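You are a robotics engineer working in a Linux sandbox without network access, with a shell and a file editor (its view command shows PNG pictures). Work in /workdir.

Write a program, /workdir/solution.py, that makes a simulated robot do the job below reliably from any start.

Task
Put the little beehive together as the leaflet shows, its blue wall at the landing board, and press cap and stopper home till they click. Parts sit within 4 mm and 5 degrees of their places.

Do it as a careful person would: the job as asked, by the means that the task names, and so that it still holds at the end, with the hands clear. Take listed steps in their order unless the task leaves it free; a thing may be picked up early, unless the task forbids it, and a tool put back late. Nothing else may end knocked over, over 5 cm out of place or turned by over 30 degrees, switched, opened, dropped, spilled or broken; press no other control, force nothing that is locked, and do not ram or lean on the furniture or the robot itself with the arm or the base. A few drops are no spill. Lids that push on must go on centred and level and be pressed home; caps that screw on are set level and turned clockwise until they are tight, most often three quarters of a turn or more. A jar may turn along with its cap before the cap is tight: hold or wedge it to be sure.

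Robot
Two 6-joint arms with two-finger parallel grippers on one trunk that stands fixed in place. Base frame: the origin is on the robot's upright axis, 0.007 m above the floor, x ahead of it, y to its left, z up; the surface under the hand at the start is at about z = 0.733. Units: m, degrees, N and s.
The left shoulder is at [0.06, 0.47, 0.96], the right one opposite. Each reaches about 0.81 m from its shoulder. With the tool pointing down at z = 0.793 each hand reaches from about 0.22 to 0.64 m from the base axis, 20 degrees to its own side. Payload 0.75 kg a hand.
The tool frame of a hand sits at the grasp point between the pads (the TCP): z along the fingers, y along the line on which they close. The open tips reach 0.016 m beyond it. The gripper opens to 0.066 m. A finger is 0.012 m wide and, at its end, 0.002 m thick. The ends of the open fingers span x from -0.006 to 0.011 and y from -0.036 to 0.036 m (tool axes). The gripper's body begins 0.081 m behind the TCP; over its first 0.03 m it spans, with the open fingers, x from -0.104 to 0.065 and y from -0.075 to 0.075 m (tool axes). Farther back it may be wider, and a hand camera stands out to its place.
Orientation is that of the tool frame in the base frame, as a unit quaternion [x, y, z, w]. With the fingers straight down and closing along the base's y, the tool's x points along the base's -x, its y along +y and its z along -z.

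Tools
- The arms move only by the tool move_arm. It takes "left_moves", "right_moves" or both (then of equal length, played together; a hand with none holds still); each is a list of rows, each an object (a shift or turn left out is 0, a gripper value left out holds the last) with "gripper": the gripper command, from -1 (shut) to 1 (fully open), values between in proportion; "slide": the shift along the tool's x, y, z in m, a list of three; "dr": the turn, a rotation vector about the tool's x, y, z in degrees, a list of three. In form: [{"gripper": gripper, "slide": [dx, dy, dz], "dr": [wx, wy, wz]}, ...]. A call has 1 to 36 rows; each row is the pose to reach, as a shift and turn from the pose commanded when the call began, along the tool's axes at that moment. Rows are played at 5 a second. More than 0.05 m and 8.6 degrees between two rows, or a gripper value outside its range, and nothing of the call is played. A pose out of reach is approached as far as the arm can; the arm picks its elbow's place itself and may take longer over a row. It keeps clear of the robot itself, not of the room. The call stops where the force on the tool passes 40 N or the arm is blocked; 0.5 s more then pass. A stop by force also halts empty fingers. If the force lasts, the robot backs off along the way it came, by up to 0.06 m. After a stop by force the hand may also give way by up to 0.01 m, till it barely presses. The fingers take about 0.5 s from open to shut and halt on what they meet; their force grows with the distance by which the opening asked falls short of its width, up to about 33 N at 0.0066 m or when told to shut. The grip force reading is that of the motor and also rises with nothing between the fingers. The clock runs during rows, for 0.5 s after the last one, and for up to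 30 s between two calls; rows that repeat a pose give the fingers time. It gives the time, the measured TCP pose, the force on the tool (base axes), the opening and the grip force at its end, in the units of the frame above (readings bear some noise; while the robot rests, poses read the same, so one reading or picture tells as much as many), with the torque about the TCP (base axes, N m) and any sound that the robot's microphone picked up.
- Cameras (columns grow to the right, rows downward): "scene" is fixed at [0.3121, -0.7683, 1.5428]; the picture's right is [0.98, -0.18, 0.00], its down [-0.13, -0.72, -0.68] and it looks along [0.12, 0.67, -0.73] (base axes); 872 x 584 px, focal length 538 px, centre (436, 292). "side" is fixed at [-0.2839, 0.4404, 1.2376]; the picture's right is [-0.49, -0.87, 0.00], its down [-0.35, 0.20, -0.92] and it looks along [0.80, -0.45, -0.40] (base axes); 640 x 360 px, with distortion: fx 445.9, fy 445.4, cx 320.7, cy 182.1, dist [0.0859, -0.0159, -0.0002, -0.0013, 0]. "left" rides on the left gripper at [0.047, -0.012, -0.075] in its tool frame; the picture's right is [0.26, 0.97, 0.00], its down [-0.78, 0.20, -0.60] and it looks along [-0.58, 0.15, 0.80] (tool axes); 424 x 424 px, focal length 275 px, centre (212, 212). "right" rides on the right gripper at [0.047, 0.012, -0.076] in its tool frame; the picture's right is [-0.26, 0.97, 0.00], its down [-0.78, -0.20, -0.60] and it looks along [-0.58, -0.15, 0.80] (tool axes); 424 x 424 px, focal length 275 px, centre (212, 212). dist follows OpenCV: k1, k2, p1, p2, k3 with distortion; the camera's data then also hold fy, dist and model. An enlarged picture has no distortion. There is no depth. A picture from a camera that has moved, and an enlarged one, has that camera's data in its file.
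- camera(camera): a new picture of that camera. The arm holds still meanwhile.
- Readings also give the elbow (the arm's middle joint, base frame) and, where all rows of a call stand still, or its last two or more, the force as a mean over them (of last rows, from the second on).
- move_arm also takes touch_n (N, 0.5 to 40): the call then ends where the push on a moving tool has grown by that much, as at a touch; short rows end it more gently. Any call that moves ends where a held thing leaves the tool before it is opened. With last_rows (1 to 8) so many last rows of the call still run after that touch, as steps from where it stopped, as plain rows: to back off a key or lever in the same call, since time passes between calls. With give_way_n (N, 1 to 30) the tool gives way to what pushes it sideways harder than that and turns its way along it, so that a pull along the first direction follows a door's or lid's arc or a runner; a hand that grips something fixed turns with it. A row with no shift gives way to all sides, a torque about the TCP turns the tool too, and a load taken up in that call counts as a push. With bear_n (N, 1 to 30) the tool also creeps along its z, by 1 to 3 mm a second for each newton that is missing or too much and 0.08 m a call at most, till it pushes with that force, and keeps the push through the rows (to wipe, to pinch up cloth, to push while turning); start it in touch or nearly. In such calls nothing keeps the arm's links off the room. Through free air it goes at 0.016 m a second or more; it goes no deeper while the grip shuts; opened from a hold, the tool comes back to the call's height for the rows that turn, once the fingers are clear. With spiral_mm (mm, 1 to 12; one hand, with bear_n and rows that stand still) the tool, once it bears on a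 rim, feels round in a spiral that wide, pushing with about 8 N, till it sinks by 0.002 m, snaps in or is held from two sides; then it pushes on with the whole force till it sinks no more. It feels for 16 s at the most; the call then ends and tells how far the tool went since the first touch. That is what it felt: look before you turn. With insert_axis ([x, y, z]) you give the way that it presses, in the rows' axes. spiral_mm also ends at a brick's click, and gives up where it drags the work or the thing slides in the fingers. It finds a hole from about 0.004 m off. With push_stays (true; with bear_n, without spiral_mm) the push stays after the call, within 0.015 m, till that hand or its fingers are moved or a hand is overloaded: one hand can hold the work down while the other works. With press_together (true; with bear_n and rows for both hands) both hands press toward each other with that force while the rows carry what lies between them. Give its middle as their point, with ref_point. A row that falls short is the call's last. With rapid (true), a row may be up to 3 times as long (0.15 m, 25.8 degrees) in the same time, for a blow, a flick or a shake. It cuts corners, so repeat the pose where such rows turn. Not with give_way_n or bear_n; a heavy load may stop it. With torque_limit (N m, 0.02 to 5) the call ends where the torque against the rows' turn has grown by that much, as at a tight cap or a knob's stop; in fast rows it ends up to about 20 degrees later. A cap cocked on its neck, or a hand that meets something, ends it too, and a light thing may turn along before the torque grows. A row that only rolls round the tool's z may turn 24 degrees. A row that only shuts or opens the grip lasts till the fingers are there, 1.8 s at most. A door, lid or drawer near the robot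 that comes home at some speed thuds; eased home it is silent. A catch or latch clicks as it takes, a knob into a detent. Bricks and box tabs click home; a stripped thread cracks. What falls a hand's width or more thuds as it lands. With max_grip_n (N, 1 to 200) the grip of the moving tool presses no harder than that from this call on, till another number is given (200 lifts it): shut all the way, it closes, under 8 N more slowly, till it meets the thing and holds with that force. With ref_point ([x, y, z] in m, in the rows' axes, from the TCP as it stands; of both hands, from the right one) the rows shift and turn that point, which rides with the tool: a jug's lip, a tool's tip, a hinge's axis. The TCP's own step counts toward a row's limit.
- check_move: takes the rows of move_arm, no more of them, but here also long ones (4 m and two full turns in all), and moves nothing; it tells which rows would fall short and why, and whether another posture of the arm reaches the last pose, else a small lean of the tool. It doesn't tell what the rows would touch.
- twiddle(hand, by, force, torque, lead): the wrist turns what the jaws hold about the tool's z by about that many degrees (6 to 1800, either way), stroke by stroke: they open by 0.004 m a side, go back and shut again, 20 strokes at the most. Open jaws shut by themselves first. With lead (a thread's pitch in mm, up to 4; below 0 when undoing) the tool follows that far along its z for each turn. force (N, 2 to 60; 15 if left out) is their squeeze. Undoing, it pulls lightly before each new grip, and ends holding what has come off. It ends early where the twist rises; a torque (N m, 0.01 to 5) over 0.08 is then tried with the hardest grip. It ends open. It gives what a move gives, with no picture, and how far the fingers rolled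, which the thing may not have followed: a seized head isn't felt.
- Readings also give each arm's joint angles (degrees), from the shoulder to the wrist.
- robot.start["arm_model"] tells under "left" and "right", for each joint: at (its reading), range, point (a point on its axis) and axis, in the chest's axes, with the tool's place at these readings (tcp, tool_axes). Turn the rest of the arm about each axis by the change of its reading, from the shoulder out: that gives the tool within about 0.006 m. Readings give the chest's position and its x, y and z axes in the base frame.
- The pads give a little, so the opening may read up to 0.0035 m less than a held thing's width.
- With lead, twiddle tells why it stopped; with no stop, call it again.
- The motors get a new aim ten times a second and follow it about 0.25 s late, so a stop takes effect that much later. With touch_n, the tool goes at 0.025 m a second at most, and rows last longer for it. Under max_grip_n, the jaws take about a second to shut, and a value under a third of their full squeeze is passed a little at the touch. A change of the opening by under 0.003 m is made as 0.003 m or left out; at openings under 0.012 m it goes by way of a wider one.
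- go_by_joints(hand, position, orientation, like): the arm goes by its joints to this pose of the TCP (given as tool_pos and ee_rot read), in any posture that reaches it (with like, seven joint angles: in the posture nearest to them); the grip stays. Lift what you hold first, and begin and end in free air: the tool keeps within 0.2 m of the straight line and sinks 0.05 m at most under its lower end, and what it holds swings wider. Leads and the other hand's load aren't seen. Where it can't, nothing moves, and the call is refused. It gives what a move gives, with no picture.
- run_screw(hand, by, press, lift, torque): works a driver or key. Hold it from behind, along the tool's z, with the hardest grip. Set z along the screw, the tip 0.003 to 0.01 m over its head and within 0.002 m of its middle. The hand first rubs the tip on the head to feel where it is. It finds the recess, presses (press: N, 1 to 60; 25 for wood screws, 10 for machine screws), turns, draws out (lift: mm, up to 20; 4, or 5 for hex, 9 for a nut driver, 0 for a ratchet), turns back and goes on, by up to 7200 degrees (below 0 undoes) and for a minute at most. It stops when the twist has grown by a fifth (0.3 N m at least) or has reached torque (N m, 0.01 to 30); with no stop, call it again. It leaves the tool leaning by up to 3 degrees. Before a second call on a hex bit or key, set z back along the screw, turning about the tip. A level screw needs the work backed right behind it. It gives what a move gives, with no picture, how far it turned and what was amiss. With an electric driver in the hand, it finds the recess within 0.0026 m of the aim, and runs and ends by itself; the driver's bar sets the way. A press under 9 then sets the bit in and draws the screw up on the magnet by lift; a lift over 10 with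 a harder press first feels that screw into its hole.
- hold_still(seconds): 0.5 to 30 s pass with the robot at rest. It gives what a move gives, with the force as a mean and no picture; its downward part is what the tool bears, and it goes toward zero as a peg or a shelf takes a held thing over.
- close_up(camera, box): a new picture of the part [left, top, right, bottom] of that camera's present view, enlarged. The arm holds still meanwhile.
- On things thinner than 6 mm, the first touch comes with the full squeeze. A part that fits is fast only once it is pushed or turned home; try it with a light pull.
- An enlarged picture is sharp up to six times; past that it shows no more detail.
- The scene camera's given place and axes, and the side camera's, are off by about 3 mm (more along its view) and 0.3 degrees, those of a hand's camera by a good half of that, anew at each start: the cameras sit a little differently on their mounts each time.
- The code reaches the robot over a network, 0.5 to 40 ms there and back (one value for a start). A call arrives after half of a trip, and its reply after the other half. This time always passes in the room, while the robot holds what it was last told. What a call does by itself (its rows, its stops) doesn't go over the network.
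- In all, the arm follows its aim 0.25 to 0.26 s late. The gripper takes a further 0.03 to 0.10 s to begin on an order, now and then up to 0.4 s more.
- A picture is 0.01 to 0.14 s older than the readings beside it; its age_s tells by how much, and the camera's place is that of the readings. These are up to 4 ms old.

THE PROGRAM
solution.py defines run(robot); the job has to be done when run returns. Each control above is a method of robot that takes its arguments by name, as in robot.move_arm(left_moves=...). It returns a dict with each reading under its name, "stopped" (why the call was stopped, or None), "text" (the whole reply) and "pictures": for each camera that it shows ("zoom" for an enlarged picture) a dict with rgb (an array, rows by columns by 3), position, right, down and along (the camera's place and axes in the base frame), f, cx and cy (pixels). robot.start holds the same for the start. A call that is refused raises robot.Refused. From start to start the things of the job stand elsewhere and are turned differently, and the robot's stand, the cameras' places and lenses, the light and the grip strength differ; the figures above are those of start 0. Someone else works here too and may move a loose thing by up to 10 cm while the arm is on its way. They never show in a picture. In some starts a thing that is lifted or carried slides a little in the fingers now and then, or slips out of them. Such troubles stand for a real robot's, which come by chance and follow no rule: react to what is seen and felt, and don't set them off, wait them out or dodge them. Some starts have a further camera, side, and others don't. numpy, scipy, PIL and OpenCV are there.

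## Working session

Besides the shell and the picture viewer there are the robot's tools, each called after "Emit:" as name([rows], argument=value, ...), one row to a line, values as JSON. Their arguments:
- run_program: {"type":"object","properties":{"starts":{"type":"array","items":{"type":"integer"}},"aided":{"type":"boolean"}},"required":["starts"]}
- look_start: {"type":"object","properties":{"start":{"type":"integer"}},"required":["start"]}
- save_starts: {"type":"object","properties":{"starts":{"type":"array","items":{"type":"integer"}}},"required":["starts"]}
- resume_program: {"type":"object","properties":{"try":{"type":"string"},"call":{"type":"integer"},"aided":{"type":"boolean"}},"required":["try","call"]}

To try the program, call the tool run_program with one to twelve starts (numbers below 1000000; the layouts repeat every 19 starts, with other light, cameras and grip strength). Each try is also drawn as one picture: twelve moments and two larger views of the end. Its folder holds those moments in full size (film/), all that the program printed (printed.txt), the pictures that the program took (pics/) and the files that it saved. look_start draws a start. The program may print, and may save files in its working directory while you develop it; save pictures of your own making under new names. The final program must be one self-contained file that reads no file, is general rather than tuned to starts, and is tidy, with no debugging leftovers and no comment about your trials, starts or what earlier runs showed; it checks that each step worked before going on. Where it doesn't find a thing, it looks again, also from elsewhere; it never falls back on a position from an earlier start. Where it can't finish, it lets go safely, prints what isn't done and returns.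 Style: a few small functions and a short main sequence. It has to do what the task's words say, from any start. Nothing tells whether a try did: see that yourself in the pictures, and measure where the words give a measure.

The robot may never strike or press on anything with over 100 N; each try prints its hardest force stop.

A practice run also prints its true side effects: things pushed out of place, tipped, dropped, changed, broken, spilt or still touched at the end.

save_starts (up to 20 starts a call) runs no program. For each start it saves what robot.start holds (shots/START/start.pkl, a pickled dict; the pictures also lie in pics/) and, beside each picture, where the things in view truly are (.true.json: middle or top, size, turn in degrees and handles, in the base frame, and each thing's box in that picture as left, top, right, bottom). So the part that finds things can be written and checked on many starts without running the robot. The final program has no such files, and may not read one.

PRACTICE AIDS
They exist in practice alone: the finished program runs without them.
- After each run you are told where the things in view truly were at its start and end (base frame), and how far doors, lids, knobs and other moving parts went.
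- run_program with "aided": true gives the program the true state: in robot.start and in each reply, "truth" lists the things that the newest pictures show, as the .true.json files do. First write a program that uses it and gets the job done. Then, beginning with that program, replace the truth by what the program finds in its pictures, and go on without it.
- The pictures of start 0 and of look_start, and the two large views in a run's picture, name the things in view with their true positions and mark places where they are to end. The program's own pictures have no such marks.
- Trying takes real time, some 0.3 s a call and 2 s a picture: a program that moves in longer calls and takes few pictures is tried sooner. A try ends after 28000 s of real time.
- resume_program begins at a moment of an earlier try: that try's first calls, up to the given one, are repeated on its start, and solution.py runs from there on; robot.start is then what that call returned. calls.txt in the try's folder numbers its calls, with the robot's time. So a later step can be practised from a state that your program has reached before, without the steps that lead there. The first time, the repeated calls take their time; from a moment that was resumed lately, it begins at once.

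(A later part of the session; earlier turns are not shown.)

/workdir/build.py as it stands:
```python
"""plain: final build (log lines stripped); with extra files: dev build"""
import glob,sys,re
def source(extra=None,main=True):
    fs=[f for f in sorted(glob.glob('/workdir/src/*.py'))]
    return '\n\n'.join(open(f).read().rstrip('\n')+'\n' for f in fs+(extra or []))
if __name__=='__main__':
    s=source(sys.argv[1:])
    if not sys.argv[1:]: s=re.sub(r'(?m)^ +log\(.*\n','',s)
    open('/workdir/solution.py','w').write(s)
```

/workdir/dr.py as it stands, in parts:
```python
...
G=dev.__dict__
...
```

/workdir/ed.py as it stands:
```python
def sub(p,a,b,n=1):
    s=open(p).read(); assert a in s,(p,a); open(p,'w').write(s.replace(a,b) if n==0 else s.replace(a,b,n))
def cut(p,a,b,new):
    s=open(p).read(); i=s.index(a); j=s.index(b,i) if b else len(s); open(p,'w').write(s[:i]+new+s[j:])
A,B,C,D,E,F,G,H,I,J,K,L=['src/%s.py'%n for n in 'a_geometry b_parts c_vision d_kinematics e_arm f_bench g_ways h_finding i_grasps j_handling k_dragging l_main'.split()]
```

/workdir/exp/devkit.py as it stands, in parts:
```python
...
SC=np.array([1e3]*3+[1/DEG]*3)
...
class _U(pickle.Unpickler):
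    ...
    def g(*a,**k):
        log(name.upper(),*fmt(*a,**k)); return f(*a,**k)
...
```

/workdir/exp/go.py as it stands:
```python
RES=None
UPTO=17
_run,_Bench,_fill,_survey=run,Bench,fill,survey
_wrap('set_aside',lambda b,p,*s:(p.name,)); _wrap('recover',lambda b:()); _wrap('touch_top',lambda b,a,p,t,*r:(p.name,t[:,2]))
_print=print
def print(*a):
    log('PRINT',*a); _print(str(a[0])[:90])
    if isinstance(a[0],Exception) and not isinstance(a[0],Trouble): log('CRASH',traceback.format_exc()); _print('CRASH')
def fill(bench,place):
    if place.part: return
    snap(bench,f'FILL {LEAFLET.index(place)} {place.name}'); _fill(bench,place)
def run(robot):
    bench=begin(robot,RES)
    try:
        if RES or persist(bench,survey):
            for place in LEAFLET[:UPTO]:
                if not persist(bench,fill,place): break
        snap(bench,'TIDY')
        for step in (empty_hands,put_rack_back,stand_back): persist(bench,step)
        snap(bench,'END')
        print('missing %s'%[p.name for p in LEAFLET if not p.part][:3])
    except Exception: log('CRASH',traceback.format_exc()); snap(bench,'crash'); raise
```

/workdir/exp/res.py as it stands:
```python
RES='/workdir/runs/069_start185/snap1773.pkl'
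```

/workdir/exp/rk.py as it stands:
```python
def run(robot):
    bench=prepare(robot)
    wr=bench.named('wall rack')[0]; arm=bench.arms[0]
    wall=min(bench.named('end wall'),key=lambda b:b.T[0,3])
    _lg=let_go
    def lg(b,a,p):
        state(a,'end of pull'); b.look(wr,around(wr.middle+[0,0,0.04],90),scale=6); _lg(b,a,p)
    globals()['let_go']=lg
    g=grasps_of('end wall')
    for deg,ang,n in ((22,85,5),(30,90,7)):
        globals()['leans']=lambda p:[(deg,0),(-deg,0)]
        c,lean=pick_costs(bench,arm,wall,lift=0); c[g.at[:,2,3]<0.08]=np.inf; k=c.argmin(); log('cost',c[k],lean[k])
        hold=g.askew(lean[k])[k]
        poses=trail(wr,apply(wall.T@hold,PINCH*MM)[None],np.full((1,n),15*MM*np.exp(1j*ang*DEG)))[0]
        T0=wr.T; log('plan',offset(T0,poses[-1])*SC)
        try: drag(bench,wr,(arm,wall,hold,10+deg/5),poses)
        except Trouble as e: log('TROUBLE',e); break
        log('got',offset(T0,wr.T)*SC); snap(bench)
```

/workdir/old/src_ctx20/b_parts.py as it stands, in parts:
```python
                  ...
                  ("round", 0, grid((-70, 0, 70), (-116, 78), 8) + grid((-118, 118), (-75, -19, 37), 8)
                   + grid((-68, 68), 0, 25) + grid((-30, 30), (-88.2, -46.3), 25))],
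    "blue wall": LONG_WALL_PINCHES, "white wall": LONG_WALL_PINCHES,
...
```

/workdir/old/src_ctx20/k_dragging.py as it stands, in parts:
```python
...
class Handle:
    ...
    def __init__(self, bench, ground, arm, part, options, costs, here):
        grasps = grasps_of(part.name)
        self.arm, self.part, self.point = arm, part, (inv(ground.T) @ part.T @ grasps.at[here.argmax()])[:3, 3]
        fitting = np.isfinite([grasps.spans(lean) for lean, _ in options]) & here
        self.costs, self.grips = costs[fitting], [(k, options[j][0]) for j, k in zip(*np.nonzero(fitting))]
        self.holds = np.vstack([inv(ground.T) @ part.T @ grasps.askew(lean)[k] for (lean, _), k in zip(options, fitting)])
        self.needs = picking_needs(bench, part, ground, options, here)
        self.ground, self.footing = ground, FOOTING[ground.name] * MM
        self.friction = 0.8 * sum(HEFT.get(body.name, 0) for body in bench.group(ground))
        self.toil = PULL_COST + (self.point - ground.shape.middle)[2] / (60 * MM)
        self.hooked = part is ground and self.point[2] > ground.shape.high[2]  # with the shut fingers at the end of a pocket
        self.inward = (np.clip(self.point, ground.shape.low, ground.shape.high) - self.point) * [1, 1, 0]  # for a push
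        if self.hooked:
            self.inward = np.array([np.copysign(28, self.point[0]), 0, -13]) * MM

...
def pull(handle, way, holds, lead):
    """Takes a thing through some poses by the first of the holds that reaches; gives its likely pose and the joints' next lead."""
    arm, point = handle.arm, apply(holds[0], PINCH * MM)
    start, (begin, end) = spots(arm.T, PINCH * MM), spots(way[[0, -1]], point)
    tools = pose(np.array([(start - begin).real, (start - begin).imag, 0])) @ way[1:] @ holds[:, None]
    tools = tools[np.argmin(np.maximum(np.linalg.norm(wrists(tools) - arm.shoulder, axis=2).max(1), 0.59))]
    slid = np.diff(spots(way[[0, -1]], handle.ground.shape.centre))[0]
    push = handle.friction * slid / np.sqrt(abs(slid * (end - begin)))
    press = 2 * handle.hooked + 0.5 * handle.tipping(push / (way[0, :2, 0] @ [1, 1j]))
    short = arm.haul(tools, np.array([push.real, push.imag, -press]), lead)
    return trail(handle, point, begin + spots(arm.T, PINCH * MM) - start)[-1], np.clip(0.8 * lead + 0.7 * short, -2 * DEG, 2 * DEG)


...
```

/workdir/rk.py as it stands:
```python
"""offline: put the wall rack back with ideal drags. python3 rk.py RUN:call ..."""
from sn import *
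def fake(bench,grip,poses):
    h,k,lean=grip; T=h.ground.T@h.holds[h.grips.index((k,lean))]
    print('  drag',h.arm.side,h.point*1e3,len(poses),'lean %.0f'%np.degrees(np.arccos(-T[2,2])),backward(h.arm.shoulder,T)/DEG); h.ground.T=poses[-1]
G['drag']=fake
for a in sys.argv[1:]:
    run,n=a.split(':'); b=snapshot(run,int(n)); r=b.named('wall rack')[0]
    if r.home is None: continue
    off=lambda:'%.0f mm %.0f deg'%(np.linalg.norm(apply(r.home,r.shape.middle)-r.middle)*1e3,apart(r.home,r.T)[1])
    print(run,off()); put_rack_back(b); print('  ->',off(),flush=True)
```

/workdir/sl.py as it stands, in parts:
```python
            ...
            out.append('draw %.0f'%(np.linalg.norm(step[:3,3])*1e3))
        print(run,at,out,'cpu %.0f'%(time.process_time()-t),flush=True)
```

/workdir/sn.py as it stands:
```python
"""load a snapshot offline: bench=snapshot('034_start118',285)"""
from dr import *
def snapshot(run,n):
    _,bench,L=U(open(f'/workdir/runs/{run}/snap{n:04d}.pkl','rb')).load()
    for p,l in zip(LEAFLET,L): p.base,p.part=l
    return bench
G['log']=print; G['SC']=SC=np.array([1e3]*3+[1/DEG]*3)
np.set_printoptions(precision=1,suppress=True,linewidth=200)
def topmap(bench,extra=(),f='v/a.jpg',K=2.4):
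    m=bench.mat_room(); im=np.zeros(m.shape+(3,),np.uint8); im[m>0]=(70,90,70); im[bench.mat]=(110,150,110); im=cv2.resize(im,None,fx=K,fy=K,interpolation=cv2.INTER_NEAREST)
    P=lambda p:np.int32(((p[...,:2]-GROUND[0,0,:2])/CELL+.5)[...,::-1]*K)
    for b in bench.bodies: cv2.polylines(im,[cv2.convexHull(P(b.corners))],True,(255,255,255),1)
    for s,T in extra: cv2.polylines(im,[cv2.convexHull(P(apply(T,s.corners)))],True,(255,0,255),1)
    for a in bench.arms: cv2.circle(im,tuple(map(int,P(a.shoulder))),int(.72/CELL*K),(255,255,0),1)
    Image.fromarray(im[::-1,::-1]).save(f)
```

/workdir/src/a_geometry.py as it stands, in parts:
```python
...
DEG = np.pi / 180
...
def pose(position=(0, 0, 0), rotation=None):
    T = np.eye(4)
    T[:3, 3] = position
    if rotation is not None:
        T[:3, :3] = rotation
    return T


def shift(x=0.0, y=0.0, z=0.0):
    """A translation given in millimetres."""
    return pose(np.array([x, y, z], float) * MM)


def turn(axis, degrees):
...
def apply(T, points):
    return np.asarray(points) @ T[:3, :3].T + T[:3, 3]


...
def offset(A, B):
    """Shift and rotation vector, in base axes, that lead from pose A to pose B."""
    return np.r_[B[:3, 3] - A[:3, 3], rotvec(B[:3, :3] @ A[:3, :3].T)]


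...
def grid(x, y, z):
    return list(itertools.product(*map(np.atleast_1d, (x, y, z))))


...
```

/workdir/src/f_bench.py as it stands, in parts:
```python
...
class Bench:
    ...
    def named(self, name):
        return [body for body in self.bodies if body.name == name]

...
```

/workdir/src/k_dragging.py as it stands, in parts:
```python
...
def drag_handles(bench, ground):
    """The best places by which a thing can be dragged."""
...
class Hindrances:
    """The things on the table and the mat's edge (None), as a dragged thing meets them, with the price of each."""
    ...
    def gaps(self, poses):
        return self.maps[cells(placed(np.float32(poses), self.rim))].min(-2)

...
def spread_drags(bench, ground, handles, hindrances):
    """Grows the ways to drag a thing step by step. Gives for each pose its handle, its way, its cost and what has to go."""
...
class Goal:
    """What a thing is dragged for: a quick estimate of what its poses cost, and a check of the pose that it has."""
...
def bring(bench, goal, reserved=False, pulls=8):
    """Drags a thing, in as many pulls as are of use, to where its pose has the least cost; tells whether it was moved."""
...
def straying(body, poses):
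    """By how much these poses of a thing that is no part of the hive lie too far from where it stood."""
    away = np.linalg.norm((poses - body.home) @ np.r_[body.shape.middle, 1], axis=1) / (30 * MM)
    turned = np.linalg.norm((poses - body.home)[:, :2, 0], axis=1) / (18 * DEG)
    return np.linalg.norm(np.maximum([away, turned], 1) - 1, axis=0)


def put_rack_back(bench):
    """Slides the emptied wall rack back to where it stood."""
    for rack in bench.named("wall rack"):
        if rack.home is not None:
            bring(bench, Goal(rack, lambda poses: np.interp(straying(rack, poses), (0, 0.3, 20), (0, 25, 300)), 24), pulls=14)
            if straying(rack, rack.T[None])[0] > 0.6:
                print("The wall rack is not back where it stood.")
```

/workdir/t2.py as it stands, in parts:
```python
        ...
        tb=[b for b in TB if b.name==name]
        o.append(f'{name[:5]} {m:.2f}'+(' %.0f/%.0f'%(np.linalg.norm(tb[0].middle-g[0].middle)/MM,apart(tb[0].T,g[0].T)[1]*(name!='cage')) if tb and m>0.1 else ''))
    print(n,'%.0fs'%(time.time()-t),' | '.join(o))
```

Emit:
resume_program(try="069_start185", call=1773, aided=true)

```text
start 185: the program ran to its end; ended at 2097 s after 669 calls; force stops 1, the hardest at 48 N; side effects: none; picture: runs/080_start185/film.png
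truly, at the start (base frame, m): hive floor middle [0.691, -0.15, 0.806], turned 179.0 degrees; blue front wall middle [0.732, 0.138, 0.797], turned -89.0 degrees; white back wall middle [0.782, 0.139, 0.797], turned -89.0 degrees; end wall middle [0.686, 0.138, 0.797], turned -89.0 degrees; end wall middle [0.645, 0.137, 0.797], turned -89.0 degrees; yellow entrance slide middle [0.575, -0.33, 0.742], turned 131.0 degrees; green vent slide middle [0.509, -0.107, 0.748], turned -100.0 degrees; comb frame middle [0.55, 0.292, 0.787], turned -102.0 degrees; comb frame middle [0.542, 0.249, 0.787], turned -102.0 degrees; comb frame middle [0.533, 0.206, 0.787], turned -102.0 degrees; comb frame middle [0.524, 0.163, 0.787], turned -102.0 degrees; black feeder middle [0.515, 0.117, 0.787], turned -102.0 degrees; sugar slab middle [0.506, 0.072, 0.783], turned -102.0 degrees; crown board middle [0.492, -0.545, 0.75], turned 98.0 degrees; queen cage middle [0.498, -0.199, 0.774], turned 1.0 degrees; hive roof middle [0.718, -0.456, 0.773], turned -96.0 degrees
truly, at the end (base frame, m): hive floor middle [0.517, -0.314, 0.806], turned 176.0 degrees; blue front wall middle [0.52, -0.265, 0.821], turned 176.0 degrees; white back wall middle [0.512, -0.391, 0.821], turned -4.0 degrees; end wall middle [0.617, -0.334, 0.821], turned -94.0 degrees; end wall middle [0.415, -0.321, 0.821], turned 86.0 degrees; yellow entrance slide middle [0.521, -0.25, 0.809], turned 176.0 degrees; green vent slide middle [0.511, -0.405, 0.809], turned -4.0 degrees; comb frame middle [0.587, -0.332, 0.821], turned 176.0 degrees; comb frame middle [0.482, -0.324, 0.821], turned -4.0 degrees; comb frame middle [0.552, -0.329, 0.821], turned -4.0 degrees; comb frame middle [0.516, -0.327, 0.821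], turned -4.0 degrees; black feeder middle [0.446, -0.323, 0.821], turned -4.0 degrees; sugar slab middle [0.447, -0.322, 0.821], turned -4.0 degrees; crown board middle [0.515, -0.327, 0.875], turned 176.0 degrees; queen cage middle [0.532, -0.329, 0.852], turned 71.0 degrees; hive roof middle [0.517, -0.327, 0.896], turned -4.0 degrees
stopped in row 15 (left hand): the force on the tool passed its limit at 48 N (the reading
The wall rack is not back where it stood.
missing []
```

```bash
cd /workdir; grep -E "drag plan|DRAGGED|PRINT|PINCH|SNAP|stage|hauled" runs/080_start185/log.txt | cut -c1-190 | head -70
```

```text
[1773 1367] SNAP TIDY call 1773 clock 1545.7
[1773 1370]    drag plan wall rack merit 0.0 from 62.9 [  6.7  79.8 -29.1] 8 of 8 try 0 8872 []
[1774 1374] PINCH left wall rack lean 0 at [-82. -30.  25.] z [ 0.6  0.4 -0.7] y [-0.5  0.9  0. ] 0.0 q [-36.   62.5  53.2  25.1  21.9 -32.7]
[1789 1387]    hauled [  2.1   6.7 -15. ] read [ 3.4 -8.4 13. ] gap 0.0 short [ 5.   4.1 -4.2 -0.3 -1.3  0.3]
[1797 1395]    stage [ 3.9 17.6 -9.1] went [ 0.   1.8 -0.2] footing 0.09 crept [-11.6  21.9   5.7]
[1806 1404]    DRAGGED [ -7.  -79.5   0.5   0.    0.   29. ]
[1806 1405]    drag plan wall rack merit 0.0 from 62.7 [  1.3  79.6 -25.5] 8 of 8 try 0 8532 []
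[1806 1405] PINCH left wall rack lean 0 at [-82. -30.  25.] z [ 0.6  0.4 -0.7] y [-0.5  0.9  0. ] 0.0 q [-35.9  62.3  53.5  24.9  21.8 -32.4]
[1819 1418]    hauled [  0.9   7.1 -15. ] read [ 4.1 -9.5 13.9] gap 0.0 short [ 6.5  2.9 -4.6 -0.6 -1.5  0.2]
[1827 1429]    stage [-0.  18.6 -7.8] went [-1.1  1.5 -0.3] footing 0.09 crept [-16.4  16.2   4.2]
[1835 1436]    DRAGGED [ -1.8 -77.4  -0.3   0.    0.   25.1]
[1835 1438]    drag plan wall rack merit 0.0 from 61.6 [  4.5  80.7 -27.5] 8 of 8 try 0 8239 []
[1835 1438] PINCH left wall rack lean 0 at [-82. -30.  25.] z [ 0.6  0.4 -0.7] y [-0.5  0.9  0. ] 0.0 q [-35.6  61.8  54.5  24.4  21.  -31.6]
[1848 1451]    hauled [  0.7   7.1 -15. ] read [  3.2 -10.4  15.4] gap 0.0 short [ 6.4  2.2 -4.5 -0.4 -1.3  0.2]
[1856 1462]    stage [-0.7 19.2 -7.7] went [-1.   1.8 -0.2] footing 0.09 crept [-19.5  18.9   4.2]
[1865 1472]    DRAGGED [ -5.2 -78.6  -0.1   0.    0.   27.3]
[1865 1473]    drag plan wall rack merit 0.0 from 60.6 [  8.7  79.  -30.1] 8 of 8 try 0 10754 []
[1865 1473] PINCH left wall rack lean 0 at [-82. -30.  25.] z [ 0.6  0.4 -0.7] y [-0.5  0.9  0. ] 0.0 q [-35.4  61.4  55.5  24.3  20.4 -31.2]
[1878 1486]    hauled [  0.6   7.1 -15. ] read [  3.2 -10.4  15.1] gap 0.0 short [ 5.6  0.8 -4.4 -0.6 -1.5 -0.1]
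[1886 1496]    stage [-1.2 19.4 -7.5] went [-1.4  1.8 -0.2] footing 0.09 crept [-17.4  18.6   4.3]
[1895 1506]    DRAGGED [ -9.4 -76.4   0.1   0.    0.   30. ]
[1895 1507]    drag plan wall rack merit 0.0 from 59.5 [  4.7  80.  -26.7] 8 of 8 try 1 10951 []
[1895 1507] PINCH left wall rack lean 0 at [-82. -30.  25.] z [ 0.6  0.4 -0.7] y [-0.5  0.9  0. ] 0.0 q [-35.1  60.8  56.6  24.1  19.7 -30.9]
[1909 1522]    hauled [  3.5   5.9 -15. ] read [-14.2   0.4  23.1] gap 0.0 short [ 4.5  5.4 -4.4 -0.2 -0.6  0.1]
[1917 1534]    stage [ 7.2 11.9 -8.1] went [-0.2  0.2  0. ] footing 0.09 crept [-3.8 19.   4.3]
[1918 1538]    hauled [  1.3   7.  -15. ] read [-14.2  -3.4  20.2] gap 0.0 short [13.6 11.5 16.2 -0.5 -1.7  1.4]
[1925 1546]    stage [  1.7  45.6 -18.2] went [-0.1  1.1 -0.2] footing 0.09 crept [-43.1  54.9 -16.1]
[1934 1555]    DRAGGED [ -4.8 -78.7  -0.    0.    0.   26.5]
[1934 1557]    drag plan wall rack merit 0.0 from 58.8 [  0.   74.7 -24. ] 7 of 7 try 0 11049 []
[1934 1557] PINCH left wall rack lean 0 at [-82. -30.  25.] z [ 0.6  0.4 -0.7] y [-0.5  0.9  0. ] 0.0 q [-34.9  60.6  57.1  23.7  19.3 -30.3]
[1947 1572]    hauled [  1.5   7.  -15. ] read [-19.6   2.6  20.9] gap 0.0 short [ 8.5 -4.6 16.1 -0.8 -2.9  0.4]
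[1954 1580]    stage [  2.9  37.9 -16. ] went [-0.   1.2 -0.2] footing 0.09 crept [-40.9  44.1 -16.2]
[1963 1589]    DRAGGED [ -0.2 -73.   -0.2   0.    0.   23.8]
[1963 1590]    drag plan wall rack merit 0.0 from 58.0 [  9.2  69.8 -26.3] 7 of 7 try 0 11773 []
[1963 1590] PINCH left wall rack lean 0 at [-82. -30.  25.] z [ 0.6  0.4 -0.7] y [-0.5  0.9  0. ] 0.0 q [-34.7  60.4  57.6  23.3  18.9 -29.6]
[1977 1606]    hauled [  2.4   6.6 -15. ] read [-8.1 -5.1 22.6] gap 0.0 short [ 7.9 15.5 -4.1  0.1 -0.4  1.3]
[1985 1617]    stage [  8.7  34.  -17. ] went [-0.1  0.4 -0.1] footing 0.09 crept [-17.7  38.8   4.3]
[1994 1627]    DRAGGED [ -9.7 -68.7   0.1   0.    0.   26.1]
[1994 1628]    drag plan wall rack merit 0.0 from 57.5 [  9.6  67.5 -26.8] 7 of 7 try 0 9769 []
[1994 1628] PINCH left wall rack lean 0 at [-82. -30.  25.] z [ 0.6  0.4 -0.7] y [-0.5  0.9  0. ] 0.0 q [-34.6  60.1  58.2  23.   18.5 -29.1]
[2007 1643] PRINT stopped in row 15 (left hand): the force on the tool passed its limit at 48 N (the readings are from after the stop); the commanded pose is now the measured one
[2015 1654]    drag plan wall rack merit 0.0 from 57.3 [  2.8  73.4 -24. ] 7 of 7 try 0 10439 []
[2015 1654] PINCH left wall rack lean 0 at [-82. -30.  25.] z [ 0.6  0.4 -0.7] y [-0.5  0.9  0. ] 0.0 q [-34.5  60.1  58.2  22.9  18.5 -28.9]
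[2028 1671]    hauled [  2.3   6.6 -15. ] read [-10.3  -5.   22.2] gap 0.0 short [ 6.2 14.4 -4.   0.7 -0.2  1.2]
[2036 1681]    stage [  8.2  34.6 -17. ] went [ 0.3  0.9 -0.2] footing 0.09 crept [-19.3  41.3   4.4]
[2045 1690]    DRAGGED [ -2.8 -72.4   0.3   0.    0.   23.7]
[2045 1691]    drag plan wall rack merit 0.0 from 56.8 [ 11.   66.  -27.4] 2 of 7 try 0 12101 []
[2045 1691] PINCH left wall rack lean 0 at [-82. -30.  25.] z [ 0.7  0.  -0.7] y [0. 1. 0.] 0.0 q [-26.5  63.   52.2 -41.8  30.2  58.5]
[2060 1706]    hauled [  1.7   6.9 -15. ] read [-10.7  -3.7  22.4] gap 0.0 short [ 6.6 13.  -4.2 -0.1  0.1  1.4]
[2068 1716]    stage [ 2.2 17.3 -8. ] went [-0.1 -0.1 -0. ] footing 0.09 crept [-7.3 10.9  8.3]
[2077 1725]    DRAGGED [ -2.  -17.4   0.1   0.    0.    8.1]
[2077 1726]    drag plan wall rack merit 0.0 from 56.7 [  4.2  65.4 -42.4] 10 of 10 try 2 12005 []
[2077 1726] PINCH left wall rack lean 0 at [-82. -80.  25.] z [ 0.4  0.2 -0.9] y [-0.5  0.9  0. ] 0.0 q [-38.2  63.5  44.1   9.8  43.4 -18.8]
[2090 1741]    hauled [  0.7   6.6 -15. ] read [ 10.4 -10.9   3.1] gap 0.0 short [  4.4 -16.3  16.4  -1.9  -2.7  -0.6]
[2095 1747]    stage [ -0.2  23.4 -17.9] went [-0.7  2.3 -0.8] footing 0.09 crept [-51.1  47.4 -16.7]
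[2104 1756]    DRAGGED [ -4.7 -62.7  -0.3   0.    0.   41.6]
[2104 1757]    drag plan wall rack merit 0.0 from 55.3 [ 14.8  62.  -27.7] 2 of 7 try 0 10723 []
[2104 1757] PINCH left wall rack lean 0 at [-82. -30.  25.] z [ 0.7  0.  -0.7] y [0. 1. 0.] 0.0 q [-25.9  62.8  52.7 -43.   30.8  60.6]
[2118 1771]    hauled [  1.7   6.9 -15. ] read [-10.1  -4.   20.9] gap 0.0 short [ 1.5  6.7 -4.4  0.2  0.3  0.4]
[2126 1782]    stage [ 2.2 17.4 -7.9] went [ 0.  -0.1  0. ] footing 0.09 crept [-10.5  19.9   4.9]
[2135 1791]    DRAGGED [ -1.8 -17.5   0.3   0.    0.    8. ]
[2135 1792]    drag plan wall rack merit 0.0 from 55.4 [  4.1  71.4 -24.1] 2 of 7 try 0 10788 []
[2135 1792] PINCH left wall rack lean 0 at [-82. -30.  25.] z [ 0.7  0.  -0.7] y [0. 1. 0.] 0.0 q [-26.   62.8  52.5 -42.9  30.9  60.5]
[2150 1807]    hauled [  1.8   6.8 -15. ] read [-12.5  -2.8  21.4] gap 0.0 short [ 7.  13.9 -4.1  0.5 -0.2  1.6]
[2158 1817]    stage [ 2.4 17.  -7.9] went [0.2 0.2 0. ] footing 0.09 crept [-7.4 11.4  4.6]
[2167 1827]    DRAGGED [ -2.1 -17.   -0.1   0.    0.    8. ]
[2167 1828]    drag plan wall rack merit 0.0 from 55.4 [  5.4  71.8 -25.2] 2 of 7 try 0 10709 []
[2167 1828] PINCH left wall rack lean 0 at [-82. -30.  25.] z [ 0.7  0.  -0.7] y [0. 1. 0.] 0.0 q [-26.   62.8  52.5 -42.9  30.9  60.5]
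[2182 1844]    hauled [  2.    6.8 -15. ] read [-8.7 -4.1 18.2] gap 0.0 short [-0.8  2.2 -4.2 -0.1  0.5  0.2]
[2190 1854]    stage [ 3.  16.6 -8. ] went [-0.4  0.3  0.1] footing 0.09 crept [-8.7 25.   5.7]
```

```bash
cd /workdir && export OMP_NUM_THREADS=1 OPENBLAS_NUM_THREADS=1 && cp old/src_ctx20/*.py src/ && cat > /tmp/e.py <<'E'
from ed import *
sub('src/b_parts.py','''+ grid((-68, 68), 0, 25) + grid((-30, 30), (-88.2, -46.3), 25))],''','''+ grid((-78, 78), 0, 25) + grid((-40, 40), (-88.2, -46.3), 25))],''')
sub('src/k_dragging.py','np.copysign(28, self.point[0])','np.copysign(12, self.point[0])')
E
PYTHONPATH=$PYTHONPATH:/workdir python3 /tmp/e.py; python3 build.py exp/devkit.py exp/go.py; python3 rk.py 069_start185:1773 069_start201:1792 069_start201:1895;  sed -n '/SNAP TIDY/,$p' runs/069_start201/log.txt | grep -E "drag plan|DRAGGED|PRINT|PINCH|SNAP|stage|hauled|short" | cut -c1-190
```

```text
069_start185 116 mm 36 deg
   drag plan wall rack merit 0.0 from 62.9 [  8.9  87.6 -18.8] 7 of 7 try 0 526 []
  drag left [-78.  -0.  25.] 7 lean 45 [-33.2  66.2  45.5  17.4  24.8 -23.1]
  -> 23 mm 17 deg
069_start201 236 mm 6 deg
   drag plan wall rack merit 60.5 from 116.5 [ 24.3 115.6 -33.3] 11 of 11 try 2 21022 []
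  drag left [-40.  -88.2  25. ] 11 lean 45 [-45.9  65.   46.5  29.3  28.2 -40. ]
   drag plan wall rack merit 48.3 from 60.5 [26.3 13.7  0.7] 2 of 2 try 2 11074 []
  drag left [118. -19.   8.] 2 lean 45 [-47.2  62.   56.4  34.7  21.5 -45. ]
   drag plan wall rack merit 33.4 from 48.3 [36.  23.  -1.9] 3 of 3 try 0 7256 []
  drag left [118. -19.   8.] 3 lean 45 [-44.5  64.5  51.   28.3  23.  -37.3]
The wall rack is not back where it stood.
  -> 51 mm 28 deg
069_start201 103 mm 24 deg
The wall rack is not back where it stood.
  -> 103 mm 24 deg
[1792 2569] SNAP TIDY call 1792 clock 1628.7
[1792 2571]    drag plan wall rack merit 67.7 from 116.5 [  8.1 109.5 -31. ] 10 of 10 try 6 21031 []
[1793 2573] PINCH left wall rack lean 0 at [-30.  -88.2  25. ] z [ 0.   0.7 -0.7] y [-1.  0.  0.] 0.0 q [-46.8  66.   44.4  29.3  29.6 -40.5]
[1808 2590]    hauled [ 0.4  2.8 -2. ] read [  7.8 -10.5  -2.7] gap 0.0 short [ 5.  12.1 -5.3  0.3  0.4  0.9]
[1816 2600]    stage [  3.4  36.6 -13. ] went [ 4.3 21.  -6.7] footing 0.09 crept [-1.7  4.4  9.4]
[1817 2603]    hauled [ 0.4  2.9 -2. ] read [-8.8 -4.1 10.1] gap 0.0 short [11.9 23.  -7.7  0.7  0.7  1. ]
[1825 2615]    stage [  5.7  50.  -14.3] went [10.5 28.2 -5.5] footing 0.09 crept [-3.8  1.5  8.7]
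[1826 2618]    hauled [ 0.3  3.  -2. ] read [-8.3 -6.3 13.3] gap 0.0 short [ 5.4 16.5 -6.8  0.4  0.5  0.6]
[1833 2625]    stage [  3.5  61.8 -11.9] went [ 6.5 45.7 -7.1] footing 0.09 crept [-4.  -0.5  7.1]
[1842 2634]    DRAGGED [ 17.2 -13.5   0.3   0.    0.   11. ]
[1842 2635]    drag plan wall rack merit 55.0 from 68.9 [ 10.4  26.  -10.6] 3 of 3 try 16 9444 []
[1842 2635] PINCH left wall rack lean 0 at [-30.  -88.2  25. ] z [-0.4  0.6 -0.7] y [-0.9 -0.5  0. ] 0.0 q [-37.2  58.5  60.   38.9  23.1 -51.4]
[1855 2648]    hauled [ 1.3  2.5 -2. ] read [-12.5   0.3   9.3] gap 0.0 short [ 8.8 17.5 -3.9  0.1  0.1  1.3]
[1862 2655]    stage [11.4 25.  -9.8] went [ 8.3 -0.5 -1.8] footing 0.09 crept [-3.9  3.3  4.5]
[1871 2663]    DRAGGED [  1.7 -27.1  -0.    0.    0.    7.8]
[1871 2664]    drag plan wall rack merit 51.3 from 65.9 [ 6.  31.3 -8.9] 3 of 3 try 1 9303 []
[1871 2664] PINCH left wall rack lean 0 at [-30.  -88.2  25. ] z [ 0.   0.7 -0.7] y [-1.  0.  0.] 0.0 q [-27.5  62.   52.7 -35.8  27.   48.7]
[1884 2676] move_arm ['left hand out of reach, approached as far as the arm can: row 8 (row 8: joint 2 at its end (1 is at the shoulder); short by 0.004 m and 1.0 degrees)']
[1884 2676] PRINT the left hand falls short
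[1895 2696] PRINT The wall rack is not back where it stood.
[1895 2696] SNAP END call 1895 clock 1725.7
[1895 2696] PRINT missing []
```

```bash
cd /workdir && grep -n "def mat_room" -B32 -A14 src/f_bench.py; grep -n "def footprint" -A12 src/*.py;  grep -n "def outline" -A8 src/*.py; grep -n "def distances" -A5 src/*.py; grep -n "\.mat\b" src/*.py
```

```text
130-            lean = 0.7 if body.base.name == "floor" else 2
131-            return Play([body], spread(0.7, (lean, lean, 0.7)) * scale, body.T[:3, 3])
132-        if body.T[2, 2] < 0.99:
133-            return Play([body], spread((2, 2, 1), 2) * scale, body.middle)
134-        return Play(self.group(body), spread((1.2, 1.2, 0.4 / np.sqrt(scale)), (0, 0, 0.06 / body.shape.radius)) * scale)
135-
136-    def limbs(self):
137-        return [TRUNK, *(limb for arm in self.arms for limb in arm.bodies())]
138-
139-    def glance(self, owner):
140-        """A wide view, its camera set right by the known things in it."""
141-        view = self.shoot(owner)
142-        if owner is not self:
143-            play = owner.play([view, *self.group(owner)[1:]])
144-            fit([view], self.resting(), [play], self.group(owner)[1:], (70, 36, 14, 6))
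145-            owner.learn(play)
146-        return view
147-
148-    def chart(self, view):
149-        """Notes where a view shows the bare mat."""
150-        pixels, depth = view.project(GROUND + self.table.T[:3, 3])
151-        bare = (view.paints(pixels)[..., 0] > 0.3) & view.shows(pixels) & (depth > 0.1)
152-        self.mat |= cv2.medianBlur(np.uint8(bare), 7) > 0
153-        patches = cv2.findContours(np.uint8(self.mat), cv2.RETR_EXTERNAL, cv2.CHAIN_APPROX_SIMPLE)[0]
154-        self.rim = cv2.convexHull(max(patches, key=cv2.contourArea, default=self.rim))
155-        corners = np.vstack([self.rim[:, 0], np.column_stack(cells(TRUNK.corners)[::-1])])
156-        self.beyond = distances(cv2.fillConvexPoly(np.zeros_like(self.mat, np.uint8), cv2.convexHull(corners), 1) > 0)
157-
158-    def overhang(self, balls):
159-        """How far each set of balls sticks out beyond the table and the trunk, where the room's walls may be."""
160-        return (self.beyond[cells(balls)] * MM + balls[..., 3]).max(-1, initial=0)
161-
162:    def mat_room(self):
163-        """A map of the distance to where the table ends, or to where something stands that is no part of the job."""
164-        reach = cv2.getStructuringElement(cv2.MORPH_ELLIPSE, (35, 35))
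165-        return distances(cv2.morphologyEx(np.uint8(self.mat), cv2.MORPH_CLOSE, reach) == 0)
166-
167-    def on_table(self, point):
168-        in_trunk = (np.abs(point) < TRUNK.shape.high - 35 * MM)[:2].all()
169-        return cv2.pointPolygonTest(self.rim, np.float32(cells(point)[::-1]), True) * CELL > -35 * MM and not in_trunk
170-
171-    def cameras_on(self, points):
172-        """The cameras that have a free sight of some of these points."""
173-        points = np.vstack([points, (points + points.mean(0)) / 2, points.mean(0)])
174-        for owner in (*self.arms, self):
175-            pixels, depth = owner.lens.project(points)
176-            if (owner.lens.shows(pixels) & (depth < trace(owner.lens, pixels, self.limbs())[0])).mean() > 0.15:
src/f_bench.py:17:def footprint(shape, poses):
src/f_bench.py-18-    """A map of what the shape covers at any of these poses."""
src/f_bench.py-19-    covered = np.zeros(GROUND.shape[:2], np.uint8)
src/f_bench.py-20-    for T in poses:
src/f_bench.py-21-        cv2.fillConvexPoly(covered, cv2.convexHull(np.column_stack(cells(apply(T, shape.corners))[::-1])), 1)
src/f_bench.py-22-    return covered > 0
src/f_bench.py-23-
src/f_bench.py-24-
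src/f_bench.py-25-def distances(covered):
src/f_bench.py-26-    """A map of the distance to the covered cells in millimetres, negative within them."""
src/f_bench.py-27-    away = lambda area: cv2.distanceTransform(np.uint8(~area), cv2.DIST_L2, 5).clip(0, 999) * CELL / MM
src/f_bench.py-28-    return away(covered) - away(~covered)
src/f_bench.py-29-
src/f_bench.py:31:def outline(shape, T):
src/f_bench.py-32-    """Points of a shape's frame, as balls of no size, round what it covers of the table in this attitude."""
src/f_bench.py-33-    points = apply(T, shape.corners)
src/f_bench.py-34-    corners = points[cv2.convexHull(np.float32(points[:, :2]), returnPoints=False)[:, 0]]
src/f_bench.py-35-    sides = [np.linspace(a, b, int(np.linalg.norm(b - a) / (15 * MM)) + 2)[1:] for a, b in zip(corners, np.roll(corners, 1, 0))]
src/f_bench.py-36-    return np.float32(np.pad(apply(inv(T), np.vstack(sides)), ((0, 0), (0, 1))))
src/f_bench.py-37-
src/f_bench.py-38-
src/f_bench.py-39-def pooled(supports):
src/f_bench.py:25:def distances(covered):
src/f_bench.py-26-    """A map of the distance to the covered cells in millimetres, negative within them."""
src/f_bench.py-27-    away = lambda area: cv2.distanceTransform(np.uint8(~area), cv2.DIST_L2, 5).clip(0, 999) * CELL / MM
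src/f_bench.py-28-    return away(covered) - away(~covered)
src/f_bench.py-29-
src/f_bench.py-30-
src/f_bench.py:76:        self.mat, self.rim = np.zeros(GROUND.shape[:2], bool), np.zeros((1, 2), np.int32)
src/f_bench.py:77:        self.beyond = distances(~self.mat)
src/f_bench.py:152:        self.mat |= cv2.medianBlur(np.uint8(bare), 7) > 0
src/f_bench.py:153:        patches = cv2.findContours(np.uint8(self.mat), cv2.RETR_EXTERNAL, cv2.CHAIN_APPROX_SIMPLE)[0]
src/f_bench.py:156:        self.beyond = distances(cv2.fillConvexPoly(np.zeros_like(self.mat, np.uint8), cv2.convexHull(corners), 1) > 0)
src/f_bench.py:165:        return distances(cv2.morphologyEx(np.uint8(self.mat), cv2.MORPH_CLOSE, reach) == 0)
src/h_finding.py:394:        bench.mat |= footprint(body.shape, [body.T])
src/k_dragging.py:430:    without, grasps, options = copy.copy(bench), grasps_of(part.name), [(2 * OUT_OF_REACH, distances(bench.mat & False))]
src/k_dragging.py:438:            balls, covered = balls[balls[:, 2] - balls[:, 3] < bench.table.T[2, 3] + HIVE.high[2]], np.zeros_like(bench.mat, np.uint8)
```

```bash
cd /workdir && export OMP_NUM_THREADS=1 OPENBLAS_NUM_THREADS=1 && cat > /tmp/e.py <<'E'
from sn import *
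b=snapshot('069_start201',1895); r=b.named('wall rack')[0]
H=drag_handles(b,r); hi=Hindrances(b,r,[])
print([x and x.name for x in hi.bodies],hi.gaps(r.T),hi.gaps(r.home))
for h in H: print(h.arm.side,h.point*1e3,h.costs.min(),h.hooked)
poses, choice, ways, cost, struck = map(np.concatenate, zip(*spread_drags(b, r, H, hi)))
s=straying(r,poses); print('now',straying(r,r.T[None]))
for j,h in enumerate(H):
    k=np.nonzero(choice==j)[0]
    if len(k): i=k[s[k].argmin()]; print(h.point*1e3,len(k),s[i],cost[i],offset(r.T,poses[i])*SC)
E
PYTHONPATH=$PYTHONPATH:/workdir python3 /tmp/e.py; cat > /tmp/f.py <<'E'
from ed import *
sub('src/k_dragging.py','press = 2 * handle.hooked','press = 4 * handle.hooked')
E
PYTHONPATH=$PYTHONPATH:/workdir python3 /tmp/f.py; python3 build.py exp/devkit.py exp/go.py exp/res.py
```

```text
[None, 'floor', 'holder', 'frame rack'] [ 8 99 71 23] [43 99 99 28]
left [ 40.  -88.2  25. ] 0.33829150697591864 True
left [  -0. -116.    8.] 0.7545999974444635 False
left [118. -75.   8.] 0.7565564739115915 False
left [ 40.  -46.3  25. ] 1.2130676949766055 True
left [-40.  -88.2  25. ] 1.7992138013339498 True
right [118. -75.   8.] 2.4093466827213956 False
left [ 40.  -98.7  11. ] 4.064736637511332 False
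left [  70. -116.    8.] 4.61746160957849 False
left [ -0.  -98.7  11. ] 5.380546656372987 False
left [-40.  -98.7  11. ] 7.97512971884688 False
now [2.5]
[ 40.  -88.2  25. ] 941 2.6197375157532043 3.452733331759771 [-13.3   3.9   0.    0.    0.    1.9]
[118. -75.   8.] 1 2.1933840894873766 3.774741948463315 [ 9.9  4.   0.   0.   0.  -3. ]
[ 40.  -46.3  25. ] 1072 2.603091766602736 3.700874186455035 [-14.1   4.7   0.    0.    0.   -1.4]
[-40.  -88.2  25. ] 7 2.0516345266964615 3.6744756100972498 [ 1.8 13.7  0.   0.   0.  -1.9]
[118. -75.   8.] 1 2.1930324143022437 3.774741948463315 [ 9.9  4.   0.   0.   0.  -3. ]
[ 40.  -98.7  11. ] 2164 1.5975598414791652 23.813678967793784 [15.8 21.3  0.   0.   0.  -0. ]
[  70. -116.    8.] 3 2.538537989265836 3.459977876001332 [ 9.1 -6.9  0.   0.   0.   3.2]
[ -0.  -98.7  11. ] 1992 1.780486895735643 19.491733910878498 [10.7 17.8  0.   0.   0.  -0.8]
[-40.  -98.7  11. ] 1963 1.722036443262253 18.71916342788756 [ 7.9 21.8  0.   0.   0.   1.3]
```

Emit:
resume_program(try="069_start185", call=1773, aided=true)

```text
start 185: the program ran to its end; ended at 1644 s after 98 calls; force stops 0; side effects: none; picture: runs/081_start185/film.png
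truly, at the start (base frame, m): hive floor middle [0.691, -0.15, 0.806], turned 179.0 degrees; blue front wall middle [0.732, 0.138, 0.797], turned -89.0 degrees; white back wall middle [0.782, 0.139, 0.797], turned -89.0 degrees; end wall middle [0.686, 0.138, 0.797], turned -89.0 degrees; end wall middle [0.645, 0.137, 0.797], turned -89.0 degrees; yellow entrance slide middle [0.575, -0.33, 0.742], turned 131.0 degrees; green vent slide middle [0.509, -0.107, 0.748], turned -100.0 degrees; comb frame middle [0.55, 0.292, 0.787], turned -102.0 degrees; comb frame middle [0.542, 0.249, 0.787], turned -102.0 degrees; comb frame middle [0.533, 0.206, 0.787], turned -102.0 degrees; comb frame middle [0.524, 0.163, 0.787], turned -102.0 degrees; black feeder middle [0.515, 0.117, 0.787], turned -102.0 degrees; sugar slab middle [0.506, 0.072, 0.783], turned -102.0 degrees; crown board middle [0.492, -0.545, 0.75], turned 98.0 degrees; queen cage middle [0.498, -0.199, 0.774], turned 1.0 degrees; hive roof middle [0.718, -0.456, 0.773], turned -96.0 degrees
truly, at the end (base frame, m): hive floor middle [0.517, -0.314, 0.806], turned 176.0 degrees; white back wall middle [0.512, -0.391, 0.821], turned -4.0 degrees; end wall middle [0.415, -0.321, 0.821], turned 86.0 degrees; green vent slide middle [0.511, -0.405, 0.809], turned -4.0 degrees; hive roof middle [0.517, -0.327, 0.896], turned -4.0 degrees; slide stand middle [0.44, -0.107, 0.752], turned -89.0 degrees
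missing []
```

```bash
cd /workdir; grep -E "drag plan|DRAGGED|PRINT|PINCH|SNAP|stage|hauled|short" runs/081_start185/log.txt | cut -c1-190 | head -50; python3 top.py 081_start185:.732,.138,-89,.797 2>&1 | tail -1
```

```text
[1773 0] SNAP TIDY call 1773 clock 1545.7
[1773 3]    drag plan wall rack merit 0.0 from 62.9 [  8.9  87.6 -18.8] 7 of 7 try 0 526 []
[1774 7] PINCH left wall rack lean 0 at [-78.   0.  25.] z [ 0.6  0.4 -0.7] y [-0.5  0.9  0. ] 0.0 q [-33.2  66.2  45.5  17.4  24.8 -23.1]
[1789 24]    hauled [-0.  3. -4.] read [ 1.5 -5.8  2.2] gap 0.0 short [ 9.8 21.4 -6.3  0.1 -0.   1.5]
[1796 34]    stage [  1.1  50.6 -12. ] went [ 1.  29.8 -5.2] footing 0.09 crept [-0.9  1.2  6.3]
[1797 38]    hauled [ 0.3  3.  -4. ] read [-13.2  -7.3  13.1] gap 0.0 short [13.5 40.5 -6.   1.1  0.4  3.1]
[1804 48]    stage [  7.7  58.8 -14.2] went [ 7.6 23.4 -3.8] footing 0.09 crept [-0.6  2.3  6.2]
[1812 58]    DRAGGED [ -0.2 -35.6   0.3   0.    0.    9.9]
[1812 59]    drag plan wall rack merit 0.0 from 36.8 [ -0.6  27.1 -18.7] 3 of 4 try 0 813 []
[1812 59] PINCH left wall rack lean 0 at [-40.  -88.2  25. ] z [ 0.7  0.  -0.7] y [0. 1. 0.] 0.0 q [-27.   64.4  49.2 -44.2  35.5  64.7]
[1825 73]    hauled [-0.3  2.3 -4. ] read [-8.9 -3.6  9.7] gap 0.0 short [ 8.7 21.8 -5.6  0.7  0.2  1.7]
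[1832 83]    stage [ -2.   20.2 -13.9] went [-5.4 13.8 -4.2] footing 0.09 crept [1.3 0.4 6.2]
[1840 93]    DRAGGED [-1.8 -7.1  0.1  0.   0.   9.5]
[1840 94]    drag plan wall rack merit 0.0 from 29.2 [-0.6 14.1 -9.4] 2 of 2 try 0 837 []
[1840 94] PINCH left wall rack lean 0 at [-40.  -88.2  25. ] z [ 0.4  0.6 -0.7] y [-0.9  0.5  0. ] 0.0 q [-39.7  60.   58.3  48.6  31.1 -69. ]
[1855 113]    hauled [-0.3  2.3 -4. ] read [ 4.5 -8.9  1.4] gap 0.0 short [ 7.6 14.3 -6.7  0.5  0.2  1.2]
[1862 125]    stage [-1.5 13.6 -9.2] went [-5.5  7.  -2.8] footing 0.09 crept [-1.9  0.9  7.1]
[1870 136]    DRAGGED [-5.2 -4.8 -0.4  0.   0.   6.5]
[1871 139] SNAP END call 1871 clock 1644.0
[1871 139] PRINT missing []
FileNotFoundError: [Errno 2] No such file or directory: 'runs/081_start185/pics/000_scene.json'
```

View /workdir/runs/081_start185/film.png

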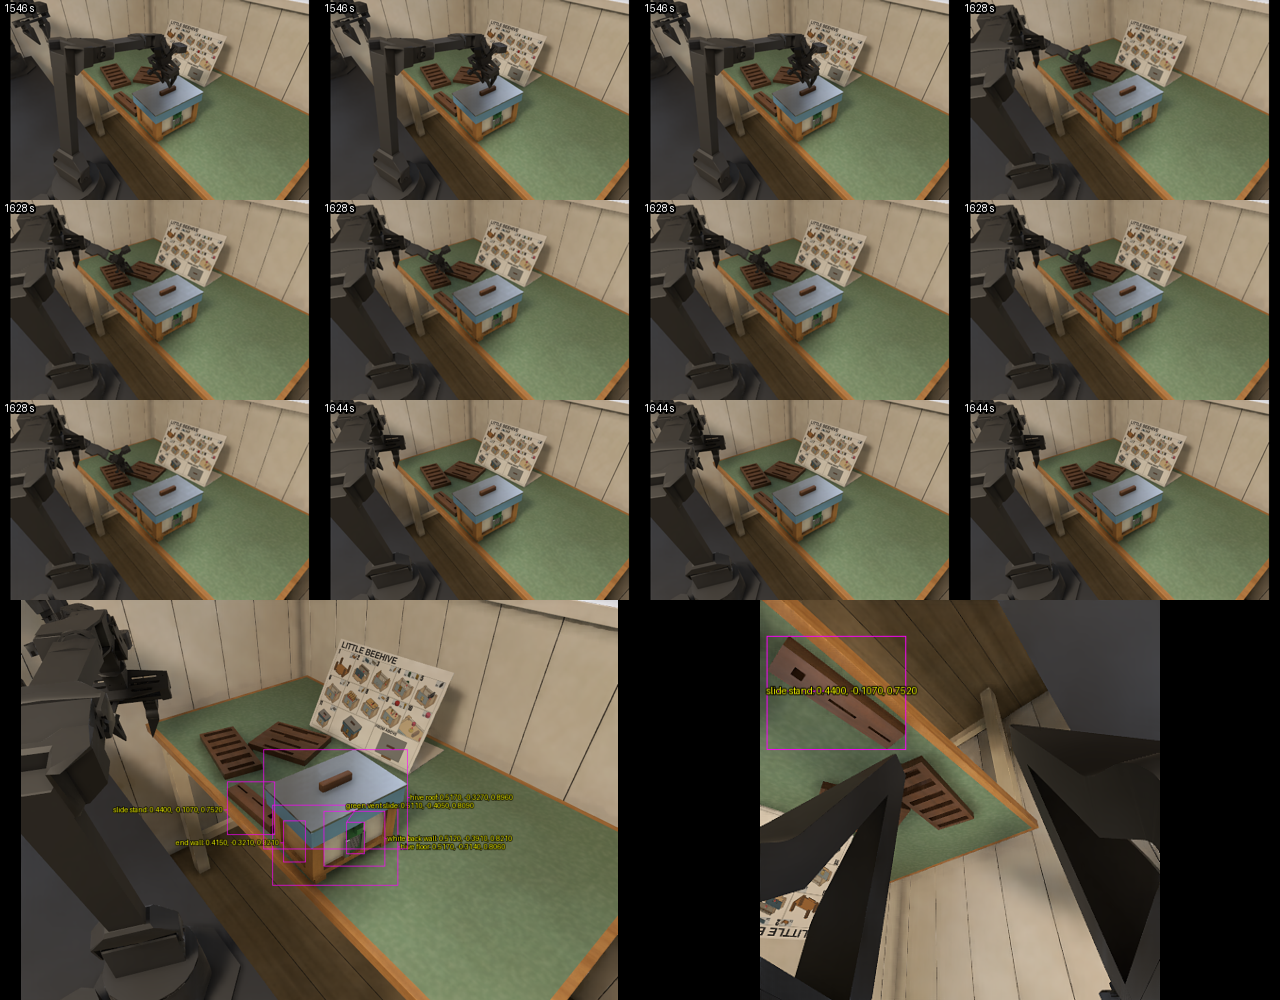

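```bash
cd /workdir && export OMP_NUM_THREADS=1 OPENBLAS_NUM_THREADS=1 && cat > rk2.py <<'E'
"""offline: rack homing with noisy drags from perturbed poses. python3 rk2.py K N RUN:call ..."""
from sn import *
import time
G['log']=lambda *a:None
K=float(sys.argv[1]); rng=np.random.default_rng(0)
def fake(bench,grip,poses):
    h,k,lean=grip; g=h.ground; d=offset(g.T,poses[-1]); p0,p1=apply(g.T,h.point),apply(poses[-1],h.point)
    p1=p0+(p1-p0)*rng.uniform(.8,1.02)+rng.normal(0,.002,3)*[1,1,0]
    g.T=pose(p1)@turn('z',d[5]/DEG*rng.uniform(.6,1))@pose(-p0)@g.T; out.append(off())
G['drag']=fake
for a in sys.argv[3:]:
  for j in range(int(sys.argv[2])):
    run,n=a.split(':'); b=snapshot(run,int(n)); r=b.named('wall rack')[0]
    if r.home is None: continue
    R=np.random.default_rng(j); hi=Hindrances(b,r,[]); t=time.process_time()
    while j:
        T=shift(*R.normal(0,15,2))@r.T@turn('z',R.normal(0,10))
        if hi.gaps(T).min()>8: r.T=T; break
    off=lambda:'%.0f/%.0f'%(np.linalg.norm(apply(r.home,r.shape.middle)-r.middle)*1e3,offset(r.home,r.T)[5]/DEG)
    out=[off()]
    if K<0: put_rack_back(b)
    else:
        tw=lambda poses:np.linalg.norm((poses-r.home)[:,:2,0],axis=1)/DEG
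        bring(b,Goal(r,lambda poses:np.interp(straying(r,poses),(0,0.3,20),(0,25,300))+K*(straying(r,poses)>.3)*(tw(poses)/10)**2,24),pulls=14)
    print(run,j,*out,'BAD' if straying(r,r.T[None])[0]>.6 else 'ok','cpu %.0f'%(time.process_time()-t),flush=True)
E
for K in 0 3; do echo K $K; timeout 280 python3 rk2.py $K 6 069_start201:1792 069_start185:1773; done
```

```text
K 0
069_start201 0 236/6 120/-24 91/-26 58/-29 BAD cpu 7
069_start201 1 223/10 124/-17 104/-22 BAD cpu 4
069_start201 2 240/2 153/-18 118/-20 45/-23 ok cpu 5
069_start201 3 245/4 134/-16 94/-20 BAD cpu 4
069_start201 4 248/23 156/-2 102/-17 80/-20 BAD cpu 5
069_start201 5 258/4 131/-14 94/-17 72/-20 BAD cpu 5
069_start185 0 116/36 27/21 ok cpu 1
069_start185 1 114/38 26/20 ok cpu 1
069_start185 2 122/32 BAD cpu 0
069_start185 3 123/25 30/-19 ok cpu 1
069_start185 4 123/52 BAD cpu 1
069_start185 5 136/33 26/14 ok cpu 1
K 3
069_start201 0 236/6 141/-14 80/-19 62/-18 BAD cpu 7
069_start201 1 223/10 139/-10 96/-17 70/-16 52/-15 32/-17 ok cpu 6
069_start201 2 240/2 132/-15 99/-13 BAD cpu 4
069_start201 3 245/4 140/-12 87/-18 BAD cpu 4
069_start201 4 248/23 195/5 165/4 122/-7 101/-11 BAD cpu 6
069_start201 5 258/4 133/-18 107/-16 BAD cpu 4
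069_start185 0 116/36 23/17 ok cpu 1
069_start185 1 114/38 20/19 ok cpu 1
069_start185 2 122/32 BAD cpu 0
069_start185 3 123/25 28/-6 ok cpu 1
069_start185 4 123/52 BAD cpu 1
069_start185 5 136/33 41/15 30/12 ok cpu 2
```

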